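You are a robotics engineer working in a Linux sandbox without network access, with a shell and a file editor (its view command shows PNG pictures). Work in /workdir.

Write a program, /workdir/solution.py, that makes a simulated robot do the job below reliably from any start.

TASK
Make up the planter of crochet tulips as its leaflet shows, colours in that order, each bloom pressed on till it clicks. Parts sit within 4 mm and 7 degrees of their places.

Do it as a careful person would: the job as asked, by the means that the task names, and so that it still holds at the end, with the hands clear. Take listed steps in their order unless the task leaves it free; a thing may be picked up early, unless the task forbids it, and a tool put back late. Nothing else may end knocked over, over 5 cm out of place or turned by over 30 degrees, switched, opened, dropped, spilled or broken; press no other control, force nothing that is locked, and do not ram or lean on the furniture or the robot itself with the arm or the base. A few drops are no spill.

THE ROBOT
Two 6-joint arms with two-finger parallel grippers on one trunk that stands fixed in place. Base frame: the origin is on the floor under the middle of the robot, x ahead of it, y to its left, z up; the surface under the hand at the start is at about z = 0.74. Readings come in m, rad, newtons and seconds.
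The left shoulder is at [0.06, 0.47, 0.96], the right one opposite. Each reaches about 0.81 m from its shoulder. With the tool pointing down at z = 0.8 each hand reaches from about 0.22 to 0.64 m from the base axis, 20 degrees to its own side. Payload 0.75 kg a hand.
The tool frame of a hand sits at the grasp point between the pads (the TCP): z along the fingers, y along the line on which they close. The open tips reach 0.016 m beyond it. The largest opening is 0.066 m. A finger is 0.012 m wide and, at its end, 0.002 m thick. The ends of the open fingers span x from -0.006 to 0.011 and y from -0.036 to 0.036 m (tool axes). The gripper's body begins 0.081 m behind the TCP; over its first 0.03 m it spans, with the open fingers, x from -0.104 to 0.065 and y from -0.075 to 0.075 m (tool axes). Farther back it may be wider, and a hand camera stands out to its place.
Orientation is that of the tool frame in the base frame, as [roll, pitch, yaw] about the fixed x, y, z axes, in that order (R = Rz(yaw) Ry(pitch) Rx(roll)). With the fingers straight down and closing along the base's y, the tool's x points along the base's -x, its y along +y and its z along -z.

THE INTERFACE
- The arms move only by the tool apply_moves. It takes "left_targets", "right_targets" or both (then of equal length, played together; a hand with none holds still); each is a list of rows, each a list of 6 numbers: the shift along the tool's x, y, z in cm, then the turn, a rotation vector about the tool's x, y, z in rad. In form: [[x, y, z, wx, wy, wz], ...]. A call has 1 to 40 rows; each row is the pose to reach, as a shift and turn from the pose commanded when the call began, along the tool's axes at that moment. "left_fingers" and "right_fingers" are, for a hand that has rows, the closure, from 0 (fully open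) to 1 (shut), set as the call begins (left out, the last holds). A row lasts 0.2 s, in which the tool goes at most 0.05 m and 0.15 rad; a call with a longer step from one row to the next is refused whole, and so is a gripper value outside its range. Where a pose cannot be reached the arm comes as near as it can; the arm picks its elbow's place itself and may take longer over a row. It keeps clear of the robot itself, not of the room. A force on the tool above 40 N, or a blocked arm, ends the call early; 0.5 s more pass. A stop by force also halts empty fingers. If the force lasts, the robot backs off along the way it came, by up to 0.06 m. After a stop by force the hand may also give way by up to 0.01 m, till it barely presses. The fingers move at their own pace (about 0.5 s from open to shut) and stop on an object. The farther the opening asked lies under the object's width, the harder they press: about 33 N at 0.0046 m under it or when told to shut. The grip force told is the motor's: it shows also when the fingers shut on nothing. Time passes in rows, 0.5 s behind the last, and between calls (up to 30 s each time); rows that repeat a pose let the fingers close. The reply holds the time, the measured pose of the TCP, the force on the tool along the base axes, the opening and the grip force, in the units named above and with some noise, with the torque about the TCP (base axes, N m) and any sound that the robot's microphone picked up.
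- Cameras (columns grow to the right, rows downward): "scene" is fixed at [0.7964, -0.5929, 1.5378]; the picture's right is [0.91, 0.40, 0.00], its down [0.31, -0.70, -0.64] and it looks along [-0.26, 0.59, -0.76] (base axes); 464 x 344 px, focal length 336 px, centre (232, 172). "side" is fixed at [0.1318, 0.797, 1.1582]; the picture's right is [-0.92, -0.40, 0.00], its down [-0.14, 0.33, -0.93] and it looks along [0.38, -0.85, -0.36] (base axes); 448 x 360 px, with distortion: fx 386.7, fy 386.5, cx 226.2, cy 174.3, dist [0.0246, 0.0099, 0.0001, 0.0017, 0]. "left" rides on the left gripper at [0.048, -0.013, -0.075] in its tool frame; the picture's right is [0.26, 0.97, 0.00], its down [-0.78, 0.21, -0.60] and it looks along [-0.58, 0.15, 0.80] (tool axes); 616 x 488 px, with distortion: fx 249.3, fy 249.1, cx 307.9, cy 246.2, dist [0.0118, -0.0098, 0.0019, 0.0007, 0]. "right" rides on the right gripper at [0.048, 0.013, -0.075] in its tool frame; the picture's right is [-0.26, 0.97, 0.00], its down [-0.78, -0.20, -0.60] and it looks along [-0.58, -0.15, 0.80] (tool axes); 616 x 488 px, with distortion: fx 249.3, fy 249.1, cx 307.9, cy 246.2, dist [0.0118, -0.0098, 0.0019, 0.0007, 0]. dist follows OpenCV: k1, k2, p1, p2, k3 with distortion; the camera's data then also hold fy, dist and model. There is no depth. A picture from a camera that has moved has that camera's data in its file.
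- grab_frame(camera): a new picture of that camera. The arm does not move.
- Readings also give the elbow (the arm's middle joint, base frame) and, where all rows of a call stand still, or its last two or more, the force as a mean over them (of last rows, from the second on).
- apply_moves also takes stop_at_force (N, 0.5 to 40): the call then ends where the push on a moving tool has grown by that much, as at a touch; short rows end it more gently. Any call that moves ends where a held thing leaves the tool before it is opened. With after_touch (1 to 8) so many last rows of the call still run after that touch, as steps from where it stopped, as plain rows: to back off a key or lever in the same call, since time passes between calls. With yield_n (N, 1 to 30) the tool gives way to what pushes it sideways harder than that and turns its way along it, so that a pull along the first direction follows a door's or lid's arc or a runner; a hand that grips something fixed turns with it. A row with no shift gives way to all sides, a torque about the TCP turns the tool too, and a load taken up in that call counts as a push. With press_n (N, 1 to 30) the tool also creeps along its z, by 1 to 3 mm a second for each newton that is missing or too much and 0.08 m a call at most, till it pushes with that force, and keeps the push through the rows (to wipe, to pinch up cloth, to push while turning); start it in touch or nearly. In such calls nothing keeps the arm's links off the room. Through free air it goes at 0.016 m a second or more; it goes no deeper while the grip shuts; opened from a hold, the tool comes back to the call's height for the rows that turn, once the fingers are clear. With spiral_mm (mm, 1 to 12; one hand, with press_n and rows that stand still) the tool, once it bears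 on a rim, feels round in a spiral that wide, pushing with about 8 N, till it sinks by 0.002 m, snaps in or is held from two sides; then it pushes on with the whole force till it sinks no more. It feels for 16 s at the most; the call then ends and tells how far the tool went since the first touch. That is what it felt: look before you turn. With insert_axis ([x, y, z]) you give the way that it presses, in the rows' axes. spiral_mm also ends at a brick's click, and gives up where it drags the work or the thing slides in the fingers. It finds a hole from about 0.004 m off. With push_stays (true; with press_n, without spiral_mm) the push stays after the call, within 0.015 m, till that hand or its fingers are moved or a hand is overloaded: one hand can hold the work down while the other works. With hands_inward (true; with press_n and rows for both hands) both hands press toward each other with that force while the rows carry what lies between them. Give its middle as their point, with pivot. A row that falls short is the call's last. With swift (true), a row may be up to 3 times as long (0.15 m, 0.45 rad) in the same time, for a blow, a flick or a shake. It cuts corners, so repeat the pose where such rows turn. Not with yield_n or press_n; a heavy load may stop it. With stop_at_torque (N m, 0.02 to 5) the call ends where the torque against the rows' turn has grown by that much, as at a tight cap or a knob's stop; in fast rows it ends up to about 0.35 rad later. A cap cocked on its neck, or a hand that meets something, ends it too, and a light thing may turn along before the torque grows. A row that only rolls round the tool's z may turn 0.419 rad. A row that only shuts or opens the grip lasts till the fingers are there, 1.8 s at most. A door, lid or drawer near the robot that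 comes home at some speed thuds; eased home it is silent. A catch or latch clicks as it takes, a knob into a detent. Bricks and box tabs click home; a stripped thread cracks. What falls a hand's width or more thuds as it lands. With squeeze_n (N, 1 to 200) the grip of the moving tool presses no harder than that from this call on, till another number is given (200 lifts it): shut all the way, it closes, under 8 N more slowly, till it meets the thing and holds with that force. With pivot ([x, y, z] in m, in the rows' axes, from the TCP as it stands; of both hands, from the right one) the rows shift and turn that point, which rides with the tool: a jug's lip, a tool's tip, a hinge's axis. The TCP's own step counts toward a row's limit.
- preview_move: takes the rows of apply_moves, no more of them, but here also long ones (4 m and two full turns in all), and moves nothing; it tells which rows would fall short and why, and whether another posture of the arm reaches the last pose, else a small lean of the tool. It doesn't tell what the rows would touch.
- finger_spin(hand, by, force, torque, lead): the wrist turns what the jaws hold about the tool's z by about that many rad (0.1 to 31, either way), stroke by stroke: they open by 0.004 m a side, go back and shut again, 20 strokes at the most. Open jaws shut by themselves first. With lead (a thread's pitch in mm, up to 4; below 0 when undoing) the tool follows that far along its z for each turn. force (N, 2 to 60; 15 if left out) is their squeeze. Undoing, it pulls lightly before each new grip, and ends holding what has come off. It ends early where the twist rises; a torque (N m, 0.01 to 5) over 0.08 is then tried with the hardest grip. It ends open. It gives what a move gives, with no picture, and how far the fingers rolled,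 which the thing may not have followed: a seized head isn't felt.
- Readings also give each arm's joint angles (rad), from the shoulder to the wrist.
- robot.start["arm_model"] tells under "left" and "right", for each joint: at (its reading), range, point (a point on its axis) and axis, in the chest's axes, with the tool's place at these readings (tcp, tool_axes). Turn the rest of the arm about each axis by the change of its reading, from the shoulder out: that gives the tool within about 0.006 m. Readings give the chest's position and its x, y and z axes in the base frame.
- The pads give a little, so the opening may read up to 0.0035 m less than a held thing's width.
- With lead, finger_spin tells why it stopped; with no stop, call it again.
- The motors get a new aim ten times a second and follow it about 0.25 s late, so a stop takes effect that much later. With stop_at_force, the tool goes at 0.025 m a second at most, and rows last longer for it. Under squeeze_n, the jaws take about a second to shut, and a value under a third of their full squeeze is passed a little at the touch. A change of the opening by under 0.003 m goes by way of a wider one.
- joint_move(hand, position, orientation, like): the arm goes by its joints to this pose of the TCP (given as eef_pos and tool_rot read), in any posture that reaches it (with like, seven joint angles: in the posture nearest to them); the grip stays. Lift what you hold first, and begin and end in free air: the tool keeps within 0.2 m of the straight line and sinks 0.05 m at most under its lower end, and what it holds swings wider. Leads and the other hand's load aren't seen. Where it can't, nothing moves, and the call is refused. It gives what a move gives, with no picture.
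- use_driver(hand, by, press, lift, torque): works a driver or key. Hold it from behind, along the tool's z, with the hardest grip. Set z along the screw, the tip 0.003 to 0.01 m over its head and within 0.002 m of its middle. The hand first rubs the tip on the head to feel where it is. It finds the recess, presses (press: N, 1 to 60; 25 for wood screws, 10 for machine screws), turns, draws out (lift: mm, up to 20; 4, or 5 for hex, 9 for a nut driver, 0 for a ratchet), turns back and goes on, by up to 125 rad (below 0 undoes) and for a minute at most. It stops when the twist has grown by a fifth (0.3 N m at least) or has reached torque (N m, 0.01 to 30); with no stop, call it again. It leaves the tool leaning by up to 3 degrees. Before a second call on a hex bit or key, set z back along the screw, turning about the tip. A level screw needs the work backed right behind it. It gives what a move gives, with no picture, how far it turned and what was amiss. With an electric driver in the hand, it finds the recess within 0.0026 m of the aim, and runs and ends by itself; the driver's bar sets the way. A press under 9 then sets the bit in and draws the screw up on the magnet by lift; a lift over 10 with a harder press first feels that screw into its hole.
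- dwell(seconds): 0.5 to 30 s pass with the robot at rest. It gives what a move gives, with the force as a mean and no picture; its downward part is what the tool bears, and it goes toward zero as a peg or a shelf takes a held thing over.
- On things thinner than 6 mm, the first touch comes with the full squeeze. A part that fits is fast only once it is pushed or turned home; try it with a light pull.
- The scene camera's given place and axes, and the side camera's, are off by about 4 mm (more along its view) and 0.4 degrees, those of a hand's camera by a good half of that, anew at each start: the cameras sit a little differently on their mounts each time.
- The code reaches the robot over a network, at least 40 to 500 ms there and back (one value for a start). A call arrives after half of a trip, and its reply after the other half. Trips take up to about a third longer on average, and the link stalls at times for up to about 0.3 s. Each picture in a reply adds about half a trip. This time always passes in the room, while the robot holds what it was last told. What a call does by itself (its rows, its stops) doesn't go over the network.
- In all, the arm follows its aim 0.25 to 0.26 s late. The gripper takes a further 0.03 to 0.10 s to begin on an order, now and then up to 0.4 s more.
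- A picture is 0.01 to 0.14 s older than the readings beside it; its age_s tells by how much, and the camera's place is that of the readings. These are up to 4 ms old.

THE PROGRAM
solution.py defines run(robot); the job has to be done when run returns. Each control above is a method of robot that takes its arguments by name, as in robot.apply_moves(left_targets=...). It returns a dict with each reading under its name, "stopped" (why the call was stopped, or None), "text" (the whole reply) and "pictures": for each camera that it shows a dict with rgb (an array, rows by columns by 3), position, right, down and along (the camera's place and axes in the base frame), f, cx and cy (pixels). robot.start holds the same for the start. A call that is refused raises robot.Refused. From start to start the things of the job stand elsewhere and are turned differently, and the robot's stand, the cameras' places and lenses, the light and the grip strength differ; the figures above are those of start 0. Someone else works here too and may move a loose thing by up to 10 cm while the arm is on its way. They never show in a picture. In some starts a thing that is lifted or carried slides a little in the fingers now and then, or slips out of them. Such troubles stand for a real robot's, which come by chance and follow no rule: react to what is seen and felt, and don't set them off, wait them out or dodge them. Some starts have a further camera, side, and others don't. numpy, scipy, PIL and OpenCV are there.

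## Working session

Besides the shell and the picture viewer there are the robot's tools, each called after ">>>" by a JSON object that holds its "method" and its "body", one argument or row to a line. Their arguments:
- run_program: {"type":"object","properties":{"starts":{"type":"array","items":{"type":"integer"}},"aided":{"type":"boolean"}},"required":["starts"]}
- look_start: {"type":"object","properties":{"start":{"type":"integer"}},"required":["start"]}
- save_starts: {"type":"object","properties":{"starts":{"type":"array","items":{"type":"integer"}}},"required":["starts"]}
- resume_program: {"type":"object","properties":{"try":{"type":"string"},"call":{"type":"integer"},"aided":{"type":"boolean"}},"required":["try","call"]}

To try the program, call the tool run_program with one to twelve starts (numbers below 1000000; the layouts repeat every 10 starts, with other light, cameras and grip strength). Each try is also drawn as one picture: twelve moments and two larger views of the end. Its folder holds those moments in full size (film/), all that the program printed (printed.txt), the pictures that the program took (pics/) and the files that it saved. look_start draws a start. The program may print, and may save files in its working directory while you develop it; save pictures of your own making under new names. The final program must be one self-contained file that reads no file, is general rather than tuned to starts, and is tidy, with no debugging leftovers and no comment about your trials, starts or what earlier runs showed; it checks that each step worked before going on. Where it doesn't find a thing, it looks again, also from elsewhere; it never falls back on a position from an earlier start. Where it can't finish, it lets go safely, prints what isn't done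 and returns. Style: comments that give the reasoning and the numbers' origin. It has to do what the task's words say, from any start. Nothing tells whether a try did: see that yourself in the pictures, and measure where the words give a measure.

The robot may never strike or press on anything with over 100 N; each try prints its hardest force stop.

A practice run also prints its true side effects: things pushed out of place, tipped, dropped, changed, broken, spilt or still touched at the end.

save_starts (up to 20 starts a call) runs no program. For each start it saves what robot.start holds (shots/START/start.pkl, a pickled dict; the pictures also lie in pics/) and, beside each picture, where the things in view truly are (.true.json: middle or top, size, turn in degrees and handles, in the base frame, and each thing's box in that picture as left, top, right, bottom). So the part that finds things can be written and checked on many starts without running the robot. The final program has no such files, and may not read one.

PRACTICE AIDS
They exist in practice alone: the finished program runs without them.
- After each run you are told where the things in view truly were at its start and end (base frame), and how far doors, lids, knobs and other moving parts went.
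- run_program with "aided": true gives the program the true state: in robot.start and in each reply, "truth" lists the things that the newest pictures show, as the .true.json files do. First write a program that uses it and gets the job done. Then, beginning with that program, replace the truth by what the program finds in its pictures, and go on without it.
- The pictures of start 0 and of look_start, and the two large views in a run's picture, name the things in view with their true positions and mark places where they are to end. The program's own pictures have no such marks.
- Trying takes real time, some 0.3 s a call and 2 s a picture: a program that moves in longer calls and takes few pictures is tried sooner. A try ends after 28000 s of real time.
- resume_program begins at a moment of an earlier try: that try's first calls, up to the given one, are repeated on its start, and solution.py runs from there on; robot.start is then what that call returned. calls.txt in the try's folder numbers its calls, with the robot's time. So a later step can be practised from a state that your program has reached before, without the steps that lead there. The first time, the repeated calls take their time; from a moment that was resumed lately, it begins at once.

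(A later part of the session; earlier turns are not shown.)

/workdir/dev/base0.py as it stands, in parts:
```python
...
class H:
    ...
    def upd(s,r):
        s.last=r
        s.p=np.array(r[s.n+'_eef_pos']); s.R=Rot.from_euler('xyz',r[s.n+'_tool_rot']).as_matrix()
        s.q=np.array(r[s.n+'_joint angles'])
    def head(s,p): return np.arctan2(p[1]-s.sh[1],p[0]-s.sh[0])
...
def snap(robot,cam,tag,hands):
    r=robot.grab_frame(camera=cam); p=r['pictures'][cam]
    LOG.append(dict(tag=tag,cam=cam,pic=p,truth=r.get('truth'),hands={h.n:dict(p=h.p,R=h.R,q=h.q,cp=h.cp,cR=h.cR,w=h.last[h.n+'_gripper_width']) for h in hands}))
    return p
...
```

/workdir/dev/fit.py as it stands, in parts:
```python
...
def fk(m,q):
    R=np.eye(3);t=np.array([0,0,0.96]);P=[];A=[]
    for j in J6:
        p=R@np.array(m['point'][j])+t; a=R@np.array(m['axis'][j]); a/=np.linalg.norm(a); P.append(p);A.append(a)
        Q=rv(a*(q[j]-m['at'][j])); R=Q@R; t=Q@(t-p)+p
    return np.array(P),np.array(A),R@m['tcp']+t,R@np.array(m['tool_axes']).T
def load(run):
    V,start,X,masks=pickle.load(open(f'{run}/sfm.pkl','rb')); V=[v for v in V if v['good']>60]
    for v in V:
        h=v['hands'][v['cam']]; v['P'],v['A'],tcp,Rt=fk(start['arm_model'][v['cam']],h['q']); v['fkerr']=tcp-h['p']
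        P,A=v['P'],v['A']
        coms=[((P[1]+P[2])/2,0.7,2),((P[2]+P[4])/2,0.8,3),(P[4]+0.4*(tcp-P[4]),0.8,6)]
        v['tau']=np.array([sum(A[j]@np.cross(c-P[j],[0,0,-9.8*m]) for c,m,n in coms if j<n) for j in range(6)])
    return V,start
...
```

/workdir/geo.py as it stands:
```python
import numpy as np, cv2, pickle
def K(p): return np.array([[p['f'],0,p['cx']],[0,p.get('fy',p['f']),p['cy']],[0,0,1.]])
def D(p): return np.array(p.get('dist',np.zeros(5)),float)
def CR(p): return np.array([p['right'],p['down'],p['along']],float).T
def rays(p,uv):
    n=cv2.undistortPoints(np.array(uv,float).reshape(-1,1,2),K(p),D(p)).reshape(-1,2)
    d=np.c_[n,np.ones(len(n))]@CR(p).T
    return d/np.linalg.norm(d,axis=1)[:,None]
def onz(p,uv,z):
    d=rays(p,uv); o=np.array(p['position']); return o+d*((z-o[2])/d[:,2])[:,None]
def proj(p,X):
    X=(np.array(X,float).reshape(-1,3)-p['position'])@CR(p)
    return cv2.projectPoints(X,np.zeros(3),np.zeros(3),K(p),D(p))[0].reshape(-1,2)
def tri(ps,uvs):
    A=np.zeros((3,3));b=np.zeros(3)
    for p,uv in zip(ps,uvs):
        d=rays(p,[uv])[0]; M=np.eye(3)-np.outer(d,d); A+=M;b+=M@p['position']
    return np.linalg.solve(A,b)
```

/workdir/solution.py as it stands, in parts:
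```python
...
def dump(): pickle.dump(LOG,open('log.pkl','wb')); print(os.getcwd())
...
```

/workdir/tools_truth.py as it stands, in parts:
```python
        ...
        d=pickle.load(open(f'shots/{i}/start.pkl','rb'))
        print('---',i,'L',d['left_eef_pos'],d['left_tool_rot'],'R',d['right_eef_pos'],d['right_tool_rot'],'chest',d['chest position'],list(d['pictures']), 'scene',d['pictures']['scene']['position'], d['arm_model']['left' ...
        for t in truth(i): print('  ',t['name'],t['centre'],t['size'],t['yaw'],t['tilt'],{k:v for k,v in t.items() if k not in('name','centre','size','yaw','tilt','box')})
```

View /workdir/v/m.png

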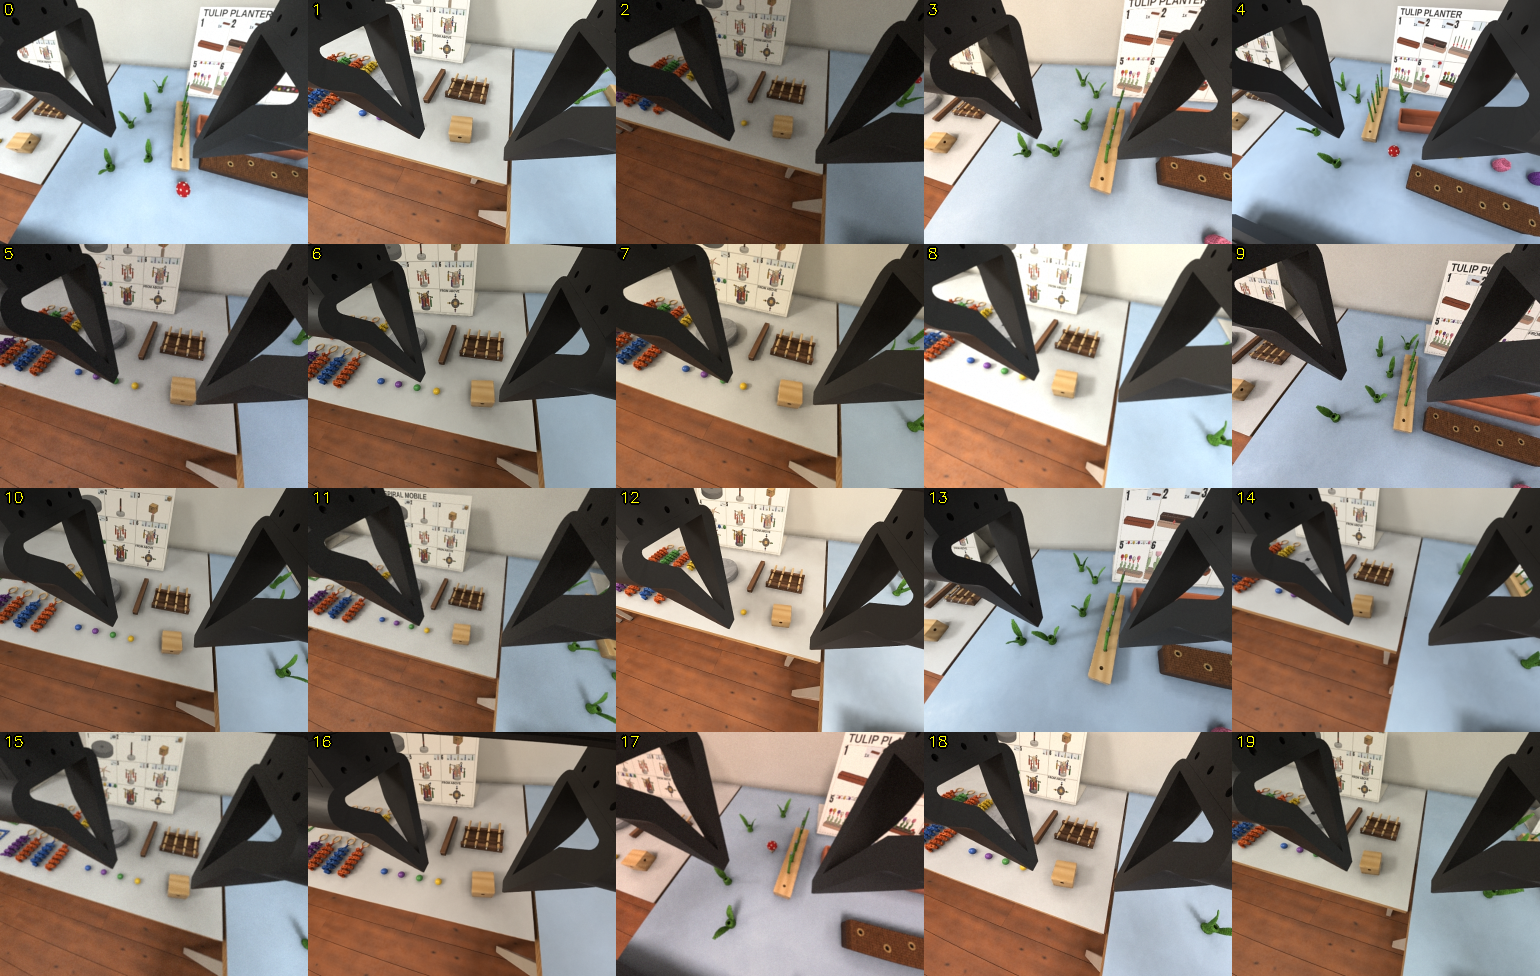

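```bash
cd /workdir; python3 -c "
import pickle,numpy as np,sys
sys.path.insert(0,'dev')
from fit import fk
from scipy.spatial.transform import Rotation as Rot
np.set_printoptions(precision=2,suppress=True,linewidth=170)
for run in('006_start0','006_start13'):
  L=pickle.load(open(f'runs/{run}/log.pkl','rb')); st=L[-1]['start']
  for s in('left','right'):
    M=[];F=[]
    for v in L[:-1]:
        if v['cam']!=s: continue
        h=v['hands'][s]; p=v['pic']; M.append(np.r_[h['R'].T@(p['position']-h['p']),h['R'].T@p['along'],h['R'].T@p['right']]*1000)
        _,_,t,R=fk(st['arm_model'][s],h['q']); F.append(np.r_[t-h['p'],Rot.from_matrix(R@h['R'].T).as_rotvec()]*1000)
    M=np.array(M); print(run,s,M.mean(0),M.std(0),'fk',np.mean(F,0),np.std(F,0))
"
```

```text
006_start0 left [  47.84  -12.62  -75.15 -577.17  152.97  802.16  255.81  966.75   -0.3 ] [0.15 0.15 0.15 0.49 0.7  0.34 0.51 0.15 0.73] fk [ 0.    0.01 -0.01 -0.04 -0.23 -0.08] [0.28 0.23 0.33 0.92 0.86 1.09]
006_start0 right [  48.15   12.57  -75.95 -577.12 -153.14  802.17 -256.18  966.63    0.25] [0.33 0.39 0.25 0.45 0.58 0.33 0.49 0.14 0.57] fk [-0.11 -0.05 -0.09 -0.35  0.16  0.12] [0.26 0.29 0.34 0.88 1.21 0.94]
006_start13 left [  47.6   -12.82  -75.07 -577.19  152.28  802.29  256.07  966.66    0.72] [0.17 0.14 0.17 0.56 0.77 0.4  0.65 0.18 0.67] fk [-0.09 -0.1  -0.11 -0.03  0.01 -0.39] [0.23 0.33 0.36 1.06 0.87 0.93]
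006_start13 right [  46.7    11.82  -75.52 -576.3  -153.    802.77 -255.7   966.76    0.67] [0.42 0.42 0.38 0.49 0.68 0.38 0.51 0.13 0.66] fk [ 0.15  0.05  0.07  0.02 -0.12 -0.1 ] [0.26 0.2  0.45 1.05 1.12 0.86]
```

```bash
cd /workdir; python3 -c "
import pickle,numpy as np,sys
np.set_printoptions(precision=2,suppress=True,linewidth=170)
for run in('006_start0','006_start13'):
  L=pickle.load(open(f'runs/{run}/log.pkl','rb')); st=L[-1]['start']
  for s in('left','right'):
    A=[];b=[]
    for v in L[:-1]:
        if v['cam']!=s: continue
        h=v['hands'][s]; p=v['pic']; A.append(np.c_[h['R'],np.eye(3)]); b.append((p['position']-h['p'])*1000)
    A=np.vstack(A);b=np.hstack(b); x=np.linalg.lstsq(A,b,rcond=None)[0]; print(run,s,x,(A@x-b).reshape(-1,3).std(0))
"
```

```text
006_start0 left [ 47.71 -12.66 -75.08  -0.1    0.13   0.03] [0.13 0.14 0.16]
006_start0 right [ 47.63  12.7  -75.12  -0.6   -0.73   0.58] [0.16 0.19 0.14]
006_start13 left [ 47.74 -12.71 -74.96   0.06  -0.17   0.14] [0.16 0.15 0.15]
006_start13 right [ 47.83  12.57 -74.95   1.23   0.03   1.03] [0.15 0.15 0.19]
```

```bash
mkdir -p /workdir/src && cd /workdir && cat > src/10_kinematics.py <<'E'
import itertools
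from dataclasses import dataclass, field

import cv2
import numpy as np
from scipy import ndimage, sparse
from scipy.optimize import least_squares
from scipy.spatial import cKDTree
from scipy.spatial.transform import Rotation

# ----------------------------------------------------------------------------
# Geometry helpers. Lengths are in m and angles in rad, in the base frame.
# ----------------------------------------------------------------------------

MM = 1e-3
DEG = np.pi / 180
UP = np.array([0.0, 0.0, 1.0])
TABLE_Z = 0.74


def unit(v):
    v = np.asarray(v, float)
    return v / np.maximum(np.linalg.norm(v, axis=-1, keepdims=True), 1e-12)


def length(v):
    return np.linalg.norm(v, axis=-1)


def wrap(angle, period=2 * np.pi):
    return (angle + period / 2) % period - period / 2


def turn(rotvec):
    return Rotation.from_rotvec(rotvec).as_matrix()


def rotvec_of(R):
    return Rotation.from_matrix(R).as_rotvec()


def about(axis, angle):
    """Rotations about the x, y or z axis (0, 1, 2), for any array of angles."""
    c, s = np.cos(angle), np.sin(angle)
    i, j = (axis + 1) % 3, (axis + 2) % 3
    R = np.zeros(np.shape(angle) + (3, 3))
    R[..., axis, axis] = 1
    R[..., i, i], R[..., j, j], R[..., j, i], R[..., i, j] = c, c, s, -s
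    return R


def apply(R, v):
    return np.einsum("...ij,...j->...i", R, v)


def transposed(R):
    return np.swapaxes(R, -1, -2)


def cross_matrix(v):
    return np.cross(np.eye(3), v[..., None, :])


def swing(a, b):
    """The smallest rotation that takes direction a to direction b."""
    axis = np.cross(a, b)
    if length(axis) < 1e-9:
        axis = np.cross(a, [1.0, 0.1, 0.0])
    return turn(unit(axis) * np.arctan2(length(np.cross(a, b)), np.dot(a, b)))


def leaning(heading, tilt):
    """Tool axes: fingers down, then leant forward by tilt toward heading.

    The fingers close along a level line and the camera is on the underside,
    from where it sees the foot of a held part and what lies below it.
    """
    heading, tilt = np.broadcast_arrays(heading, tilt)
    return about(2, heading) @ about(1, np.pi - tilt)


@dataclass
class Pose:
    """Place and axes of a frame (or of an array of frames)."""
    p: np.ndarray
    R: np.ndarray

    def __matmul__(self, other):
        return Pose(self.p + apply(self.R, other.p), self.R @ other.R)

    def __getitem__(self, index):
        return Pose(self.p[index], self.R[index])

    def inverse(self):
        return Pose(-apply(transposed(self.R), self.p), transposed(self.R))

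    def place(self, points):
        """Points given in this frame, in the outer frame."""
        return np.asarray(points) @ transposed(self.R) + self.p[..., None, :] \
            if np.ndim(points) > 1 else apply(self.R, np.asarray(points, float)) + self.p

    def local(self, points):
        return (np.asarray(points) - self.p) @ self.R

    def shifted(self, shift):
        p = self.p + shift
        return Pose(p, np.broadcast_to(self.R, p.shape + (3,)))

    def nudged(self, step):
        """Shifted by step[:3] and turned about its own origin by step[3:]."""
        return Pose(self.p + step[:3], turn(step[3:]) @ self.R)

    def toward(self, goal, share):
        share = np.asarray(share, float)[..., None]
        return Pose(self.p + share * (goal.p - self.p),
                    turn(share * rotvec_of(goal.R @ self.R.T)) @ self.R)


def standing(x, y, yaw=0.0, z=TABLE_Z):
    return Pose(np.array([x, y, z], float), about(2, yaw))


def yaw_of(pose):
    return np.arctan2(pose.R[1, 0], pose.R[0, 0])


# ----------------------------------------------------------------------------
# The arm's kinematics, and how its readings differ from the truth
# ----------------------------------------------------------------------------

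JOINTS = [0, 1, 3, 4, 5, 6]  # the third of the seven readings is a dummy

# What is unknown about an arm at each start, with its likely size. The task
# gives 2 to 6 degrees for the hand (mostly in the wrist's three joints) and a
# good half of 4 mm and 0.4 degrees for the camera's seat.
OFFSETS, FLEX, BASE_SHIFT, BASE_TILT = slice(0, 6), slice(6, 9), slice(9, 12), slice(12, 14)
CAMERA_SHIFT, CAMERA_TURN = slice(14, 17), slice(17, 20)
ERROR_SIZES = np.r_[np.array([1.5, 1, 1.5, 4, 4, 4]) * DEG, [0.1 * DEG, 0.15 * DEG, 0.3 * DEG],
                    [4 * MM] * 3, [0.2 * DEG] * 2, [3 * MM] * 3, [0.25 * DEG] * 3]


class Chain:
    """Six joints: swivel, shoulder, elbow, forearm twist, wrist bend, roll.

    All functions take arrays of postures or poses. "Read" angles are what the
    motors report; "true" angles have the calibrated errors added.
    """

    def __init__(self, start, side):
        model = start["arm_model"][side]
        point, axis = (np.array(model[key], float)[JOINTS] for key in ("point", "axis"))
        tcp, at = np.array(model["tcp"]), np.array(model["at"])[JOINTS]
        # The left arm mirrors the right: its axial joints count the other way.
        forward = [UP, axis[1], axis[2], point[4] - point[2], axis[4], tcp - point[4]]
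        self.sign = np.sign((axis * forward).sum(1))
        self.limits = np.sort(np.array(model["range"])[JOINTS] * self.sign[:, None], axis=1)
        self.shoulder = point[1] + np.round(start["chest position"], 3)
        self.upper, self.fore = length(point[2] - point[1]), length(point[4] - point[2])
        self.hand = length(tcp - point[4])
        # The upper arm is cranked: it leans by this much at a reading of zero.
        upper = about(2, -self.sign[0] * at[0]) @ (point[2] - point[1])
        self.crank = np.arctan2(upper[0], upper[2]) - at[1]
        self.errors = np.zeros(len(ERROR_SIZES))
        picture = start["pictures"][side]
        axes = np.array([picture["right"], picture["down"], picture["along"]]).T
        camera = Pose(np.array(picture["position"]), Rotation.from_matrix(axes).as_matrix())
        self.nominal_mount = tool_reading(start, side).inverse() @ camera

    def links(self, q):
        """Elbow, wrist, tool pose and joint axes of the faultless arm."""
        q = np.asarray(q, float)
        swivel = about(2, q[..., 0])
        upper = swivel @ about(1, q[..., 1] + self.crank)
        fore = swivel @ about(1, q[..., 1] + q[..., 2])
        twisted = fore @ about(2, q[..., 3])
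        R = twisted @ about(1, q[..., 4]) @ about(2, q[..., 5])
        elbow = self.shoulder + self.upper * upper[..., 2]
        wrist = elbow + self.fore * fore[..., 2]
        axes = np.stack([swivel[..., 2], swivel[..., 1], swivel[..., 1],
                         fore[..., 2], twisted[..., 1], R[..., 2]], axis=-2)
        return elbow, wrist, Pose(wrist + self.hand * R[..., 2], R), axes

    def nominal(self, q):
        return self.links(q)[2]

    def _lever(self, q, links, point):
        """Speed of a point on the arm per unit speed of each joint."""
        elbow, wrist, _, axes = links
        shoulder = np.broadcast_to(self.shoulder, elbow.shape)
        pivots = np.stack([shoulder, shoulder, elbow, wrist, wrist, wrist], axis=-2)
        return np.cross(axes, point[..., None, :] - pivots)

    def jacobian(self, q):
        links = self.links(q)
        return transposed(np.concatenate([self._lever(q, links, links[2].p), links[3]], axis=-1))

    def weight_torque(self, q):
        """Gravity's torque on each joint (N m), for links of about 0.8 kg each."""
        links = elbow, wrist, tool, _ = self.links(q)
        middles = [((self.shoulder + elbow) / 2, 2), ((elbow + wrist) / 2, 3),
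                   (0.6 * wrist + 0.4 * tool.p, 6)]
        return sum(-7.8 * self._lever(q, links, middle)[..., 2] * (np.arange(6) < carried_by)
                   for middle, carried_by in middles)

    def _misreading(self, q, errors):
        flex = np.zeros(6)
        flex[[1, 2, 4]] = errors[FLEX]
        return errors[OFFSETS] + flex * self.weight_torque(q)

    def _base(self, errors):
        R = turn(np.r_[errors[BASE_TILT], 0])
        return Pose(self.shoulder + errors[BASE_SHIFT] - R @ self.shoulder, R)

    def mount(self, errors=None):
        """The hand camera's pose in the tool frame."""
        errors = self.errors if errors is None else errors
        return self.nominal_mount.nudged(np.r_[errors[CAMERA_SHIFT], errors[CAMERA_TURN]])

    def tool(self, q, errors=None):
        """Where the tool truly is at these read angles."""
        errors = self.errors if errors is None else errors
        return self._base(errors) @ self.nominal(q + self._misreading(q, errors))

    def camera(self, q, errors=None):
        return self.tool(q, errors) @ self.mount(errors)

    def solve(self, pose):
        """Read angles that truly put the tool at pose: elbow up, wrist bend positive."""
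        pose = self._base(self.errors).inverse() @ pose
        wrist = pose.p - self.hand * pose.R[..., 2] - self.shoulder
        swivel = np.arctan2(wrist[..., 1], wrist[..., 0])
        a, b, c = self.upper, self.fore, length(wrist)
        bend = np.arccos(np.clip((c * c - a * a - b * b) / (2 * a * b), -1, 1))
        lean = (np.arctan2(length(wrist[..., :2]), wrist[..., 2])
                - np.arctan2(b * np.sin(bend), a + b * np.cos(bend)))
        W = transposed(about(2, swivel) @ about(1, lean + bend)) @ pose.R
        true = np.stack([swivel, lean - self.crank, bend + self.crank,
                         np.arctan2(W[..., 1, 2], W[..., 0, 2]),
                         np.arccos(np.clip(W[..., 2, 2], -1, 1)),
                         np.arctan2(W[..., 2, 1], -W[..., 2, 0])], axis=-1)
        return true - self._misreading(true - self.errors[OFFSETS], self.errors)

    def ease(self, q):
        """How far (rad) a posture is from joint stops, a straight elbow and a straight wrist."""
        stops = np.minimum(q - self.limits[:, 0], self.limits[:, 1] - q).min(-1) - 0.08
        true = q + self.errors[OFFSETS]
        elbow = np.minimum(q[..., 2], true[..., 2]) - self.crank - 0.25
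        wrist = np.minimum(q[..., 4], true[..., 4]) - 0.15
        return np.minimum(stops, np.minimum(elbow, wrist))

    def read(self, reply, side):
        """Joint angles from a reply: the TCP is told more finely than they are."""
        coarse = self.sign * np.array(reply[side + "_joint angles"])[JOINTS]
        told, model = tool_reading(reply, side), self.nominal(coarse)
        miss = np.r_[told.p - model.p, rotvec_of(told.R @ model.R.T)]
        weight = 1 / np.array([0.1 * MM] * 3 + [0.6e-3] * 3)
        rows = np.vstack([self.jacobian(coarse) * weight[:, None], np.eye(6) / 0.7e-3])
        return coarse + np.linalg.lstsq(rows, np.r_[miss * weight, np.zeros(6)], rcond=None)[0]


def tool_reading(reply, side):
    return Pose(np.array(reply[side + "_eef_pos"], float),
                Rotation.from_euler("xyz", reply[side + "_tool_rot"]).as_matrix())


E
cat > src/20_calibration.py <<'E'
# ----------------------------------------------------------------------------
# Pictures, and the calibration of both arms from them
# ----------------------------------------------------------------------------

class View:
    """A hand camera's picture, with the posture in which it was taken."""

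    def __init__(self, picture, side, q, opening, chain):
        self.rgb = np.ascontiguousarray(picture["rgb"], np.uint8)
        self.side, self.q, self.opening = side, np.array(q), opening
        self.lens = np.array([[picture["f"], 0, picture["cx"]],
                              [0, picture.get("fy", picture["f"]), picture["cy"]], [0, 0, 1]])
        self.distortion = np.array(picture.get("dist", np.zeros(5)), float)
        self.focal = picture["f"]
        self.tool, self.pose = chain.tool(self.q), chain.camera(self.q)
        self.cache = {}

    def project(self, points):
        """Pixels of points; those behind the camera land far outside the picture."""
        x, y, z = np.moveaxis(self.pose.local(points), -1, 0)
        z = np.maximum(z, 1e-3)
        x, y = x / z, y / z
        r2 = np.minimum(x * x + y * y, 3.0)  # the lens model ends at the corners
        k1, k2, p1, p2, k3 = self.distortion
        radial = 1 + r2 * (k1 + r2 * (k2 + r2 * k3))
        near = r2 < 3.0
        u = x * radial + near * (2 * p1 * x * y + p2 * (r2 + 2 * x * x))
        v = y * radial + near * (2 * p2 * x * y + p1 * (r2 + 2 * y * y))
        return np.stack([u, v], -1) * np.diag(self.lens)[:2] + self.lens[:2, 2]

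    def normalised(self, pixels):
        pixels = np.asarray(pixels, float).reshape(-1, 1, 2)
        if not len(pixels):
            return np.zeros((0, 2))
        return cv2.undistortPoints(pixels, self.lens, self.distortion)[:, 0]

    def rays(self, pixels):
        flat = self.normalised(pixels)
        return unit(np.c_[flat, np.ones(len(flat))]) @ self.pose.R.T

    def at_height(self, pixels, z):
        rays = self.rays(pixels)
        return self.pose.p + rays * (z - self.pose.p[2]) / np.minimum(rays[:, 2:], -1e-3)

    def inside(self, pixels, border=2):
        height, width = self.rgb.shape[:2]
        u, v = pixels[..., 0], pixels[..., 1]
        return (u >= border) & (v >= border) & (u <= width - 1 - border) & (v <= height - 1 - border)

    def pixel_size(self, point):
        return length(point - self.pose.p) / self.focal

    def remember(self, key, compute):
        if key not in self.cache:
            self.cache[key] = compute()
        return self.cache[key]


def meet(origins, directions):
    """The point nearest to several rays, and how firmly they fix it (0 if parallel)."""
    across = np.eye(3) - directions[:, :, None] * directions[:, None, :]
    normal = across.sum(0)
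    point = np.linalg.solve(normal + 1e-9 * np.eye(3), apply(across, origins).sum(0))
    return point, np.linalg.eigvalsh(normal)[0]


def keypoints(view):
    """RootSIFT features of a picture, apart from the dark fingers."""
    def compute():
        bright = cv2.GaussianBlur(view.rgb.max(2), (0, 0), 3)
        usable = (bright > 0.12 * np.percentile(bright, 90)) & ~finger_mask(view)
        sift = cv2.SIFT_create(1200, contrastThreshold=0.02, enable_precise_upscale=True)
        grey = cv2.cvtColor(view.rgb, cv2.COLOR_RGB2GRAY)
        found, described = sift.detectAndCompute(grey, usable.astype(np.uint8))
        if len(found) < 2:
            return np.zeros((0, 2)), np.zeros((0, 128), np.float32)
        return np.array([k.pt for k in found]), np.sqrt(described / described.sum(1, keepdims=True))
    return view.remember("keypoints", compute)


def match(first, second):
    """Index pairs of features that look alike and fit one motion between two views."""
    (pixels_a, looks_a), (pixels_b, looks_b) = keypoints(first), keypoints(second)
    if min(len(pixels_a), len(pixels_b)) < 20:
        return []
    gaps = np.sqrt(np.maximum(2 - 2 * looks_a @ looks_b.T, 0))
    a, b = np.arange(len(gaps)), gaps.argmin(1)
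    best, runner_up = np.partition(gaps, 1, axis=1)[:, :2].T
    keep = (best < 0.75 * runner_up) & (gaps.argmin(0)[b] == a)
    # Even uncalibrated, both rays lie within some 12 degrees of one plane with the baseline.
    plane = unit(np.cross(second.pose.p - first.pose.p, first.rays(pixels_a)))
    keep &= np.abs((plane * second.rays(pixels_b[b])).sum(1)) < 0.2
    a, b = a[keep], b[keep]
    if len(a) < 16:
        return []
    _, fits = cv2.findEssentialMat(first.normalised(pixels_a[a]), second.normalised(pixels_b[b]),
                                   np.eye(3), cv2.RANSAC, 0.999, 0.8 / first.focal)
    if fits is None or fits.sum() < 14:
        return []
    return list(zip(a[fits.ravel() > 0], b[fits.ravel() > 0]))


def feature_tracks(views):
    """Points of the room seen in three or more views, and each sighting of them."""
    first = np.r_[0, np.cumsum([len(keypoints(view)[0]) for view in views])]
    pairs = np.array([(first[i] + a, first[j] + b)
                      for i, j in itertools.combinations(range(len(views)), 2)
                      for a, b in match(views[i], views[j])]).reshape(-1, 2)
    graph = sparse.coo_matrix((np.ones(len(pairs)), pairs.T), shape=(first[-1],) * 2)
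    label = sparse.csgraph.connected_components(graph, directed=False)[1]
    view_of = np.repeat(np.arange(len(views)), np.diff(first))
    flat = np.vstack([view.normalised(keypoints(view)[0]) for view in views])
    rays = np.vstack([view.rays(keypoints(view)[0]) for view in views])
    origins = np.array([view.pose.p for view in views])[view_of]
    points, members = [], []
    for track in np.flatnonzero(np.bincount(label) >= 3):
        seen = np.flatnonzero(label == track)
        point, firmness = meet(origins[seen], rays[seen])
        ranges = ((point - origins[seen]) * rays[seen]).sum(1)
        if len(set(view_of[seen])) == len(seen) and firmness > 0.02 and \
                0.1 < ranges.min() and ranges.max() < 1.5:
            points.append(point)
            members.append(seen)
    if not points:
        raise Trouble("the pictures have nothing in common to calibrate on")
    seen = np.concatenate(members)
    point_of = np.repeat(np.arange(len(points)), [len(m) for m in members])
    return np.array(points), view_of[seen], point_of, flat[seen]


def calibrate(views, chains):
    """Bundle adjustment: find the arms' errors that make all pictures agree.

    Each view also gets a little slack of its own, for the readings' rounding.
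    Returns the points found and how many sightings each view has that fit.
    """
    points, view_of, point_of, flat = feature_tracks(views)
    sides, size, count = list(chains), len(ERROR_SIZES), len(views)
    q = np.array([view.q for view in views])
    own = [np.array([view.side == side for view in views]) for side in sides]
    focal = views[0].focal
    spread = np.r_[np.tile(ERROR_SIZES, 2), np.tile([0.2 * MM] * 3 + [0.7e-3] * 3, count)]
    x = np.r_[np.concatenate([chains[side].errors for side in sides]), np.zeros(6 * count)]

    def cameras(x):
        p, R = np.zeros((count, 3)), np.zeros((count, 3, 3))
        for k, side in enumerate(sides):
            pose = chains[side].camera(q[own[k]], x[k * size:(k + 1) * size])
            p[own[k]], R[own[k]] = pose.p, pose.R
        slack = x[2 * size:].reshape(count, 6)
        return Pose(p + slack[:, :3], turn(slack[:, 3:]) @ R)

    def blocks(values, column_block):
        """Sparse matrix with one block for each sighting."""
        return sparse.bsr_matrix((values, column_block, np.arange(len(values) + 1)),
                                 shape=(2 * len(values), values.shape[2] * (column_block.max() + 1)))

    for tolerance in (30, 20, 12, 8, 5, 3, 2, 1.5, 1, 1, 0.7, 0.7, 0.7, 0.7):  # pixels
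        pose = cameras(x)
        motion = np.c_[np.zeros((6 * count, 2 * size)), np.eye(6 * count)]
        for k in range(2 * size):
            moved = cameras(x + 1e-5 * (np.arange(len(x)) == k))
            motion[:, k] = np.c_[moved.p - pose.p, rotvec_of(moved.R @ transposed(pose.R))].ravel() / 1e-5
        offset = points[point_of] - pose.p[view_of]
        local = apply(transposed(pose.R)[view_of], offset)
        depth = np.maximum(local[:, 2:], 0.03)
        miss = (local[:, :2] / depth - flat) * focal
        weight = 1 / np.sqrt(1 + (miss ** 2).sum(1) / tolerance ** 2) / max(0.4, tolerance / 3)
        by_local = np.concatenate([np.broadcast_to(np.eye(2), (len(miss), 2, 2)),
                                   -(local[:, :2] / depth)[:, :, None]], axis=2) * (focal / depth)[:, None]
        by_point = by_local @ transposed(pose.R)[view_of] * weight[:, None, None]
        by_view = np.concatenate([-by_point, by_point @ cross_matrix(offset)], axis=2)
        A, B = blocks(by_view, view_of).tocsr(), blocks(by_point, point_of).tocsr()
        A.resize(A.shape[0], 6 * count)
        residual = (miss * weight[:, None]).ravel()
        # Schur's complement: the points drop out of the normal equations.
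        normal = np.tile(100 * np.eye(3), (len(points), 1, 1))
        np.add.at(normal, point_of, transposed(by_point) @ by_point)
        inverse = sparse.bsr_matrix((np.linalg.inv(normal), np.arange(len(points)), np.arange(len(points) + 1)))
        coupling = A.T @ B
        reduced = (A.T @ A - coupling @ inverse @ coupling.T).toarray()
        slope = A.T @ residual - coupling @ (inverse @ (B.T @ residual))
        step = -np.linalg.solve(motion.T @ reduced @ motion + np.diag(spread ** -2),
                                motion.T @ slope + x / spread ** 2)
        points -= (inverse @ (B.T @ residual + coupling.T @ (motion @ step))).reshape(-1, 3)
        x += step

    for k, side in enumerate(sides):
        chains[side].errors = x[k * size:(k + 1) * size].copy()
    pose = cameras(x)
    for k, view in enumerate(views):
        view.pose = pose[k]
        view.tool = view.pose @ chains[view.side].mount().inverse()
    fits = length(miss) < 1.0
    sure = np.bincount(point_of, fits, len(points)) >= 3
    return points[sure], np.bincount(view_of, fits, count)


E
cat > dev/t_cal.py <<'E'
import sys,pickle,time; sys.path.insert(0,'/workdir')
src=open('/workdir/src/10_kinematics.py').read()+open('/workdir/src/20_calibration.py').read()
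exec(src)
import geo
np.set_printoptions(precision=2,suppress=True,linewidth=170)
for run in ('runs/006_start0','runs/006_start13'):
    V,start,X,masks=pickle.load(open(f'{run}/sfm.pkl','rb'))
    finger_mask=lambda v: masks[v.side]==0
    for sub in (slice(0,None,2),slice(1,None,2),slice(0,None,3),slice(0,None)):
        ch={s:Chain(start,s) for s in('left','right')}
        views=[]
        for v in V[sub]:
            s=v['cam'];h=v['hands'][s]; rep={s+'_joint angles':h['q'],s+'_eef_pos':h['p'],s+'_tool_rot':Rotation.from_matrix(h['R']).as_euler('xyz')}
            q=ch[s].read(rep,s); views.append(View(v['pic'],s,q,0.066,ch[s]))
        t=time.time(); P,n=calibrate(views,ch); print(run,len(views),len(P),n.min(),np.median(n),'t',round(time.time()-t,1))
        for s,c in ch.items():
            e=c.errors; print('  ',s,'off',e[OFFSETS]/DEG,'flex',e[FLEX]/DEG,'base',e[BASE_SHIFT]/MM,e[BASE_TILT]/DEG,'cam',c.mount().p/MM,e[CAMERA_TURN]/DEG)
        c=ch['left']; q=np.array([v.q for v in views if v.side=='left']); assert np.abs(c.solve(c.tool(q))-q)[q[:,4]>0.1].max()<1e-4
        sl=np.array([np.r_[(v.pose.p-ch[v.side].camera(v.q).p)/MM,rotvec_of(v.pose.R@ch[v.side].camera(v.q).R.T)*1e3] for v in views]); print('   slack',sl.std(0))
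E
python3 dev/t_cal.py
```

```text
runs/006_start0 32 699 0.0 157.0 t 7.0
   left off [0.19 0.12 0.15 0.49 1.14 2.65] flex [-0.   -0.01 -0.03] base [-0.26  1.69  0.7 ] [-0.07 -0.01] cam [ 47.48 -14.03 -74.45] [-0.28 -0.1   0.02]
   right off [-0.44  0.11 -0.26  2.63 -0.   -4.06] flex [-0.    0.   -0.13] base [-0.02 -1.61 -0.58] [0.04 0.01] cam [ 45.52  13.76 -77.76] [-0.15 -0.32 -0.03]
   slack [0.07 0.07 0.06 0.34 0.29 0.36]
runs/006_start0 32 662 55.0 144.5 t 7.2
   left off [0.2  0.03 0.29 0.5  1.15 2.58] flex [-0.   -0.03  0.  ] base [-0.04  1.24  0.17] [-0.1   0.07] cam [ 47.99 -13.8  -74.66] [-0.27 -0.16  0.02]
   right off [-0.38  0.18 -0.03  2.61 -0.05 -4.06] flex [ 0.01 -0.06  0.03] base [ 0.03 -1.3  -0.18] [ 0.09 -0.07] cam [ 45.64  13.6  -77.46] [-0.13 -0.22 -0.03]
   slack [0.06 0.04 0.05 0.24 0.28 0.34]
runs/006_start0 22 555 54.0 170.0 t 3.6
   left off [0.19 0.03 0.   0.49 1.13 2.72] flex [0.   0.05 0.02] base [-0.18  0.05  1.19] [-0.09  0.09] cam [ 48.11 -12.84 -74.01] [-0.22 -0.13  0.01]
   right off [-0.54 -0.05  0.07  2.6   0.04 -4.11] flex [ 0.01 -0.05 -0.19] base [ 0.16 -0.03 -1.13] [ 0.04 -0.09] cam [ 46.61  13.28 -78.08] [-0.19 -0.28 -0.03]
   slack [0.06 0.07 0.05 0.37 0.28 0.34]
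runs/006_start0 64 965 7.0 124.0 t 19.9
   left off [ 0.22  0.18 -0.05  0.49  1.14  2.62] flex [-0.01  0.04 -0.05] base [-0.17  1.15  0.54] [-0.09  0.03] cam [ 47.42 -13.79 -74.59] [-0.26 -0.1   0.02]
   right off [-0.44  0.19 -0.14  2.61 -0.04 -4.1 ] flex [-0.   -0.04  0.02] base [ 0.07 -1.15 -0.5 ] [ 0.07 -0.04] cam [ 45.5   13.06 -77.32] [-0.16 -0.26 -0.03]
   slack [0.08 0.07 0.07 0.36 0.3  0.37]
runs/006_start13 32 665 5.0 148.5 t 5.2
   left off [-1.41  0.48 -0.23  4.08  1.49 -0.18] flex [ 0.01 -0.02  0.03] base [-1.18 -0.43 -2.5 ] [ 0.06 -0.39] cam [ 48.02 -10.84 -77.06] [-0.01 -0.09 -0.01]
   right off [-1.42 -0.37  0.24  3.73  2.71  3.7 ] flex [ 0.02 -0.09 -0.14] base [1.16 0.38 2.47] [0.04 0.39] cam [ 46.58  15.99 -75.79] [-0.03 -0.39 -0.  ]
   slack [0.06 0.06 0.08 0.57 0.43 0.39]
runs/006_start13 32 654 18.0 126.0 t 5.9
   left off [-1.43  0.52 -0.11  4.1   1.46 -0.26] flex [ 0.   -0.06 -0.06] base [-1.33 -0.27 -1.9 ] [ 0.04 -0.31] cam [ 47.46 -11.13 -76.33] [ 0.01 -0.12 -0.01]
   right off [-1.41 -0.29 -0.2   3.7   2.76  3.66] flex [ 0.01  0.02 -0.27] base [1.27 0.33 1.95] [0.04 0.31] cam [ 46.1   15.37 -75.78] [-0.   -0.35 -0.  ]
   slack [0.07 0.07 0.06 0.36 0.4  0.52]
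runs/006_start13 22 528 57.0 126.5 t 3.1
   left off [-1.47  0.61 -0.23  4.09  1.55 -0.24] flex [-0.   -0.07 -0.02] base [-1.24  0.41 -2.42] [-0.   -0.22] cam [ 47.59 -11.19 -76.71] [-0.03 -0.13 -0.01]
   right off [-1.38 -0.12 -0.24  3.67  2.67  3.66] flex [ 0.01  0.02 -0.04] base [ 1.24 -0.41  2.43] [0.1  0.22] cam [ 46.44  15.49 -74.34] [-0.   -0.28 -0.  ]
   slack [0.05 0.06 0.04 0.27 0.29 0.4 ]
runs/006_start13 64 1040 19.0 120.5 t 19.2
   left off [-1.38  0.53 -0.26  4.08  1.5  -0.22] flex [ 0.   -0.02 -0.06] base [-1.37 -0.47 -2.32] [ 0.06 -0.36] cam [ 47.7  -11.05 -77.01] [ 0.01 -0.09 -0.01]
   right off [-1.42 -0.35  0.06  3.72  2.72  3.66] flex [ 0.02 -0.04 -0.15] base [1.28 0.62 2.32] [0.04 0.36] cam [ 46.45  15.51 -75.56] [-0.01 -0.37 -0.  ]
   slack [0.08 0.08 0.09 0.47 0.49 0.48]
```

```bash
cd /workdir
cat > build.py <<'E'
#!/usr/bin/env python3
import sys,glob
s=''.join(open(f).read() for f in sorted(glob.glob('/workdir/src/*.py')))
for f in sys.argv[1:]: s+='\n\n'+open(f).read()
open('/workdir/solution.py','w').write(s.rstrip('\n')+'\n')
compile(s,'solution.py','exec')
E
chmod +x build.py
cat > src/30_arm.py <<'E'
# ----------------------------------------------------------------------------
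# Moving a soft, sticky arm precisely
# ----------------------------------------------------------------------------

class Trouble(Exception):
    """A step that did not work and that its own retries could not mend."""


FULL_OPENING = 66 * MM

SAG = np.array([0, 4.0, 4.0, 4, 4, 0]) * 1e-3
STICK = np.array([4, 12, 7, 3, 4, 4]) * 1e-3


class Arm:
    def __init__(self, link, side):
        self.link, self.side = link, side
        self.chain = Chain(link.robot.start, side)
        self.update(link.robot.start)
        self.bias = np.zeros(6)
        self.aim = self.q + self.sag(self.q)

    def update(self, reply):
        self.q = self.chain.read(reply, self.side)
        self.opening = reply[self.side + "_gripper_width"]
        self.grip_force = reply[self.side + "_grasp_force"]
        self.force = np.array(reply.get(self.side + "_mean force", reply[self.side + "_contact_force"]))

    @property
    def tool(self):
        return self.chain.tool(self.q)

    def sag(self, q):
        return self.bias - SAG * self.chain.weight_torque(q)

    def send(self, aims, **options):
        """Command joint aims, as the rows that apply_moves takes."""
        for first in range(0, len(aims), 40):
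            rows = self.chain.nominal(self.aim).inverse() @ self.chain.nominal(aims[first:first + 40])
            reply = self.link.call("apply_moves", **options, **{
                self.side + "_targets": np.c_[rows.p * 100, rotvec_of(rows.R)].tolist()})
            self.aim = aims[first:first + 40][-1]
            if reply["stopped"]:
                break
        return reply

    def paced(self, path, stride):
        pose = self.chain.nominal(path)
        effort = np.max([length(np.diff(pose.p, axis=0)) / stride,
                         length(rotvec_of(pose.R[1:] @ transposed(pose.R[:-1]))) / 0.11,
                         np.abs(np.diff(path, axis=0)).max(1) / 0.15], axis=0)
        done = np.r_[0, np.cumsum(effort + 1e-9)]
        rows = int(np.ceil(done[-1])) + 1
        share = np.cumsum(np.minimum(1, np.minimum(np.arange(rows) + 0.5, rows - 0.5 - np.arange(rows))))
        marks = np.r_[0, share / share[-1]] * done[-1]
        return np.stack([np.interp(marks, done, joint) for joint in path.T], axis=1)

    def follow(self, path, stride=0.03, relax=True, **options):
        path = self.paced(np.vstack([self.q, path]), stride)
        push = STICK * np.clip(np.diff(path, axis=0) / 0.3e-3, -1, 1)
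        aims = path[1:] + self.sag(path[1:]) + push
        tail = [aims[-1]] + ([aims[-1] - push[-1]] if relax else [])
        return self.send(np.vstack([aims] + tail), **options)

    def straight(self, goal, **options):
        return self.follow(self.chain.solve(self.tool.toward(goal, np.linspace(0, 1, 16)[1:])), **options)

    def swing_to(self, q, **options):
        return self.follow(np.linspace(self.q, q, 30)[1:], **options)

    def jump(self, q):
        aim = q + self.sag(q)
        pose = self.chain.nominal(aim)
        reply = self.link.call("joint_move", hand=self.side, position=pose.p.tolist(),
                               orientation=Rotation.from_matrix(pose.R).as_euler("xyz").tolist(),
                               like=np.insert(aim * self.chain.sign, 2, 0.0).tolist())
        self.aim = aim
        return reply

    def fingers(self, opening, **options):
        return self.send(self.aim[None], **options,
                         **{self.side + "_fingers": float(np.clip(1 - opening / FULL_OPENING, 0, 1))})

    def look(self):
        picture = self.link.robot.grab_frame(camera=self.side)["pictures"][self.side]
        return View(picture, self.side, self.q, self.opening, self.chain)


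class Link:
    def __init__(self, robot):
        self.robot = robot
        self.arms = {side: Arm(self, side) for side in ("left", "right")}

    def call(self, name, **arguments):
        reply = getattr(self.robot, name)(**arguments)
        for arm in self.arms.values():
            arm.update(reply)
        return reply


def finger_mask(view):
    m = cv2.GaussianBlur(view.rgb.max(2), (0, 0), 2) < 0.3 * np.percentile(view.rgb.max(2), 80)
    m[:150] = False
    return cv2.dilate(cv2.morphologyEx(m.astype(np.uint8), cv2.MORPH_OPEN, np.ones((15, 15))), np.ones((13, 13))) > 0


E
cat > dev/e4.py <<'E'
import pickle
def run(robot):
    link=Link(robot); A=link.arms; log=[]; views=[]; rng=np.random.default_rng(2)
    def rec(a,tag,goal,q0): log.append(dict(side=a.side,tag=tag,q=a.q,aim=a.aim,goal=goal,q0=q0,tau=a.chain.weight_torque(a.q),J=a.chain.jacobian(a.q),F=np.r_[a.force,last[a.side+'_torque']]))
    for side,sg in (('right',-1),('left',1)):
        a=A[side]; a.jump(a.chain.solve(Pose(np.array([0.35,0.45*sg,1.05]),leaning(0,0.1))))
    for side,sg in (('right',-1),('left',1)):
        a=A[side]; n=0
        while n<14:
            p=np.array([rng.uniform(0.28,0.62),sg*rng.uniform(-0.05,0.45),rng.uniform(0.95,1.08)])
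            hd=np.arctan2(0.05*sg-p[1],0.65-p[0])+rng.uniform(-0.6,0.6)
            q=a.chain.solve(Pose(p,leaning(hd,rng.uniform(-15,40)*DEG)))
            if a.chain.ease(q)<0.05 or abs(hd)>1.4: continue
            q0=a.q; last=a.swing_to(q,relax=False); rec(a,'big',q,q0)
            for k in range(2):
                q0=a.q; g=a.q+rng.choice([-1,1],6)*0.035; last=a.swing_to(g,relax=False); rec(a,'small',g,q0)
            q0=a.q; last=a.send(np.array([a.q+a.sag(a.q)]*3)); rec(a,'rest',g,q0)
            views.append(a.look()); n+=1
        a.swing_to(a.chain.solve(Pose(np.array([0.35,0.45*sg,1.05]),leaning(0,0.1))))
    calibrate(views,{s:a.chain for s,a in A.items()})
    L,R=A['left'],A['right']; scan=[]
    if 'side' in robot.start['pictures'] and abs(robot.start['left_eef_pos'][0]-0.357)<1e-3:
        c=np.array([0.40,0.03,1.0])
        def aimed(eye,at):
            d=unit(at-eye); hd=np.arctan2(d[1],d[0])+0.19; t=np.arccos(-d[2])-33*DEG; Rt=leaning(hd,t)
            return Pose(eye-Rt@R.chain.mount().p,Rt)
        R.swing_to(R.chain.solve(aimed(np.array([0.36,-0.27,1.14]),c+[0,0,0.10])))
        for op in (0.066,0.0,0.03):
            L.fingers(op)
            for hd in (np.arange(-135,181,45) if op==0.066 else (0,-90,-45)):
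                q=L.chain.solve(Pose(c,leaning(hd*DEG-0.4,0)))
                if L.chain.ease(q)<-0.05: continue
                L.swing_to(q); v=R.look(); scan.append((v,L.tool,L.opening))
            scan.append((L.look(),L.tool,L.opening))
        L.fingers(0.066)
    pickle.dump(dict(log=log,views=[v.__dict__|dict(cache={},pose=(v.pose.p,v.pose.R),tool=(v.tool.p,v.tool.R)) for v in views],scan=[(v.__dict__|dict(cache={},pose=(v.pose.p,v.pose.R),tool=(v.tool.p,v.tool.R)),(t.p,t.R),o) for v,t,o in scan],err={s:a.chain.errors for s,a in A.items()},start=robot.start),open('out.pkl','wb'))
E
./build.py dev/e4.py
```

```text
(no output)
```

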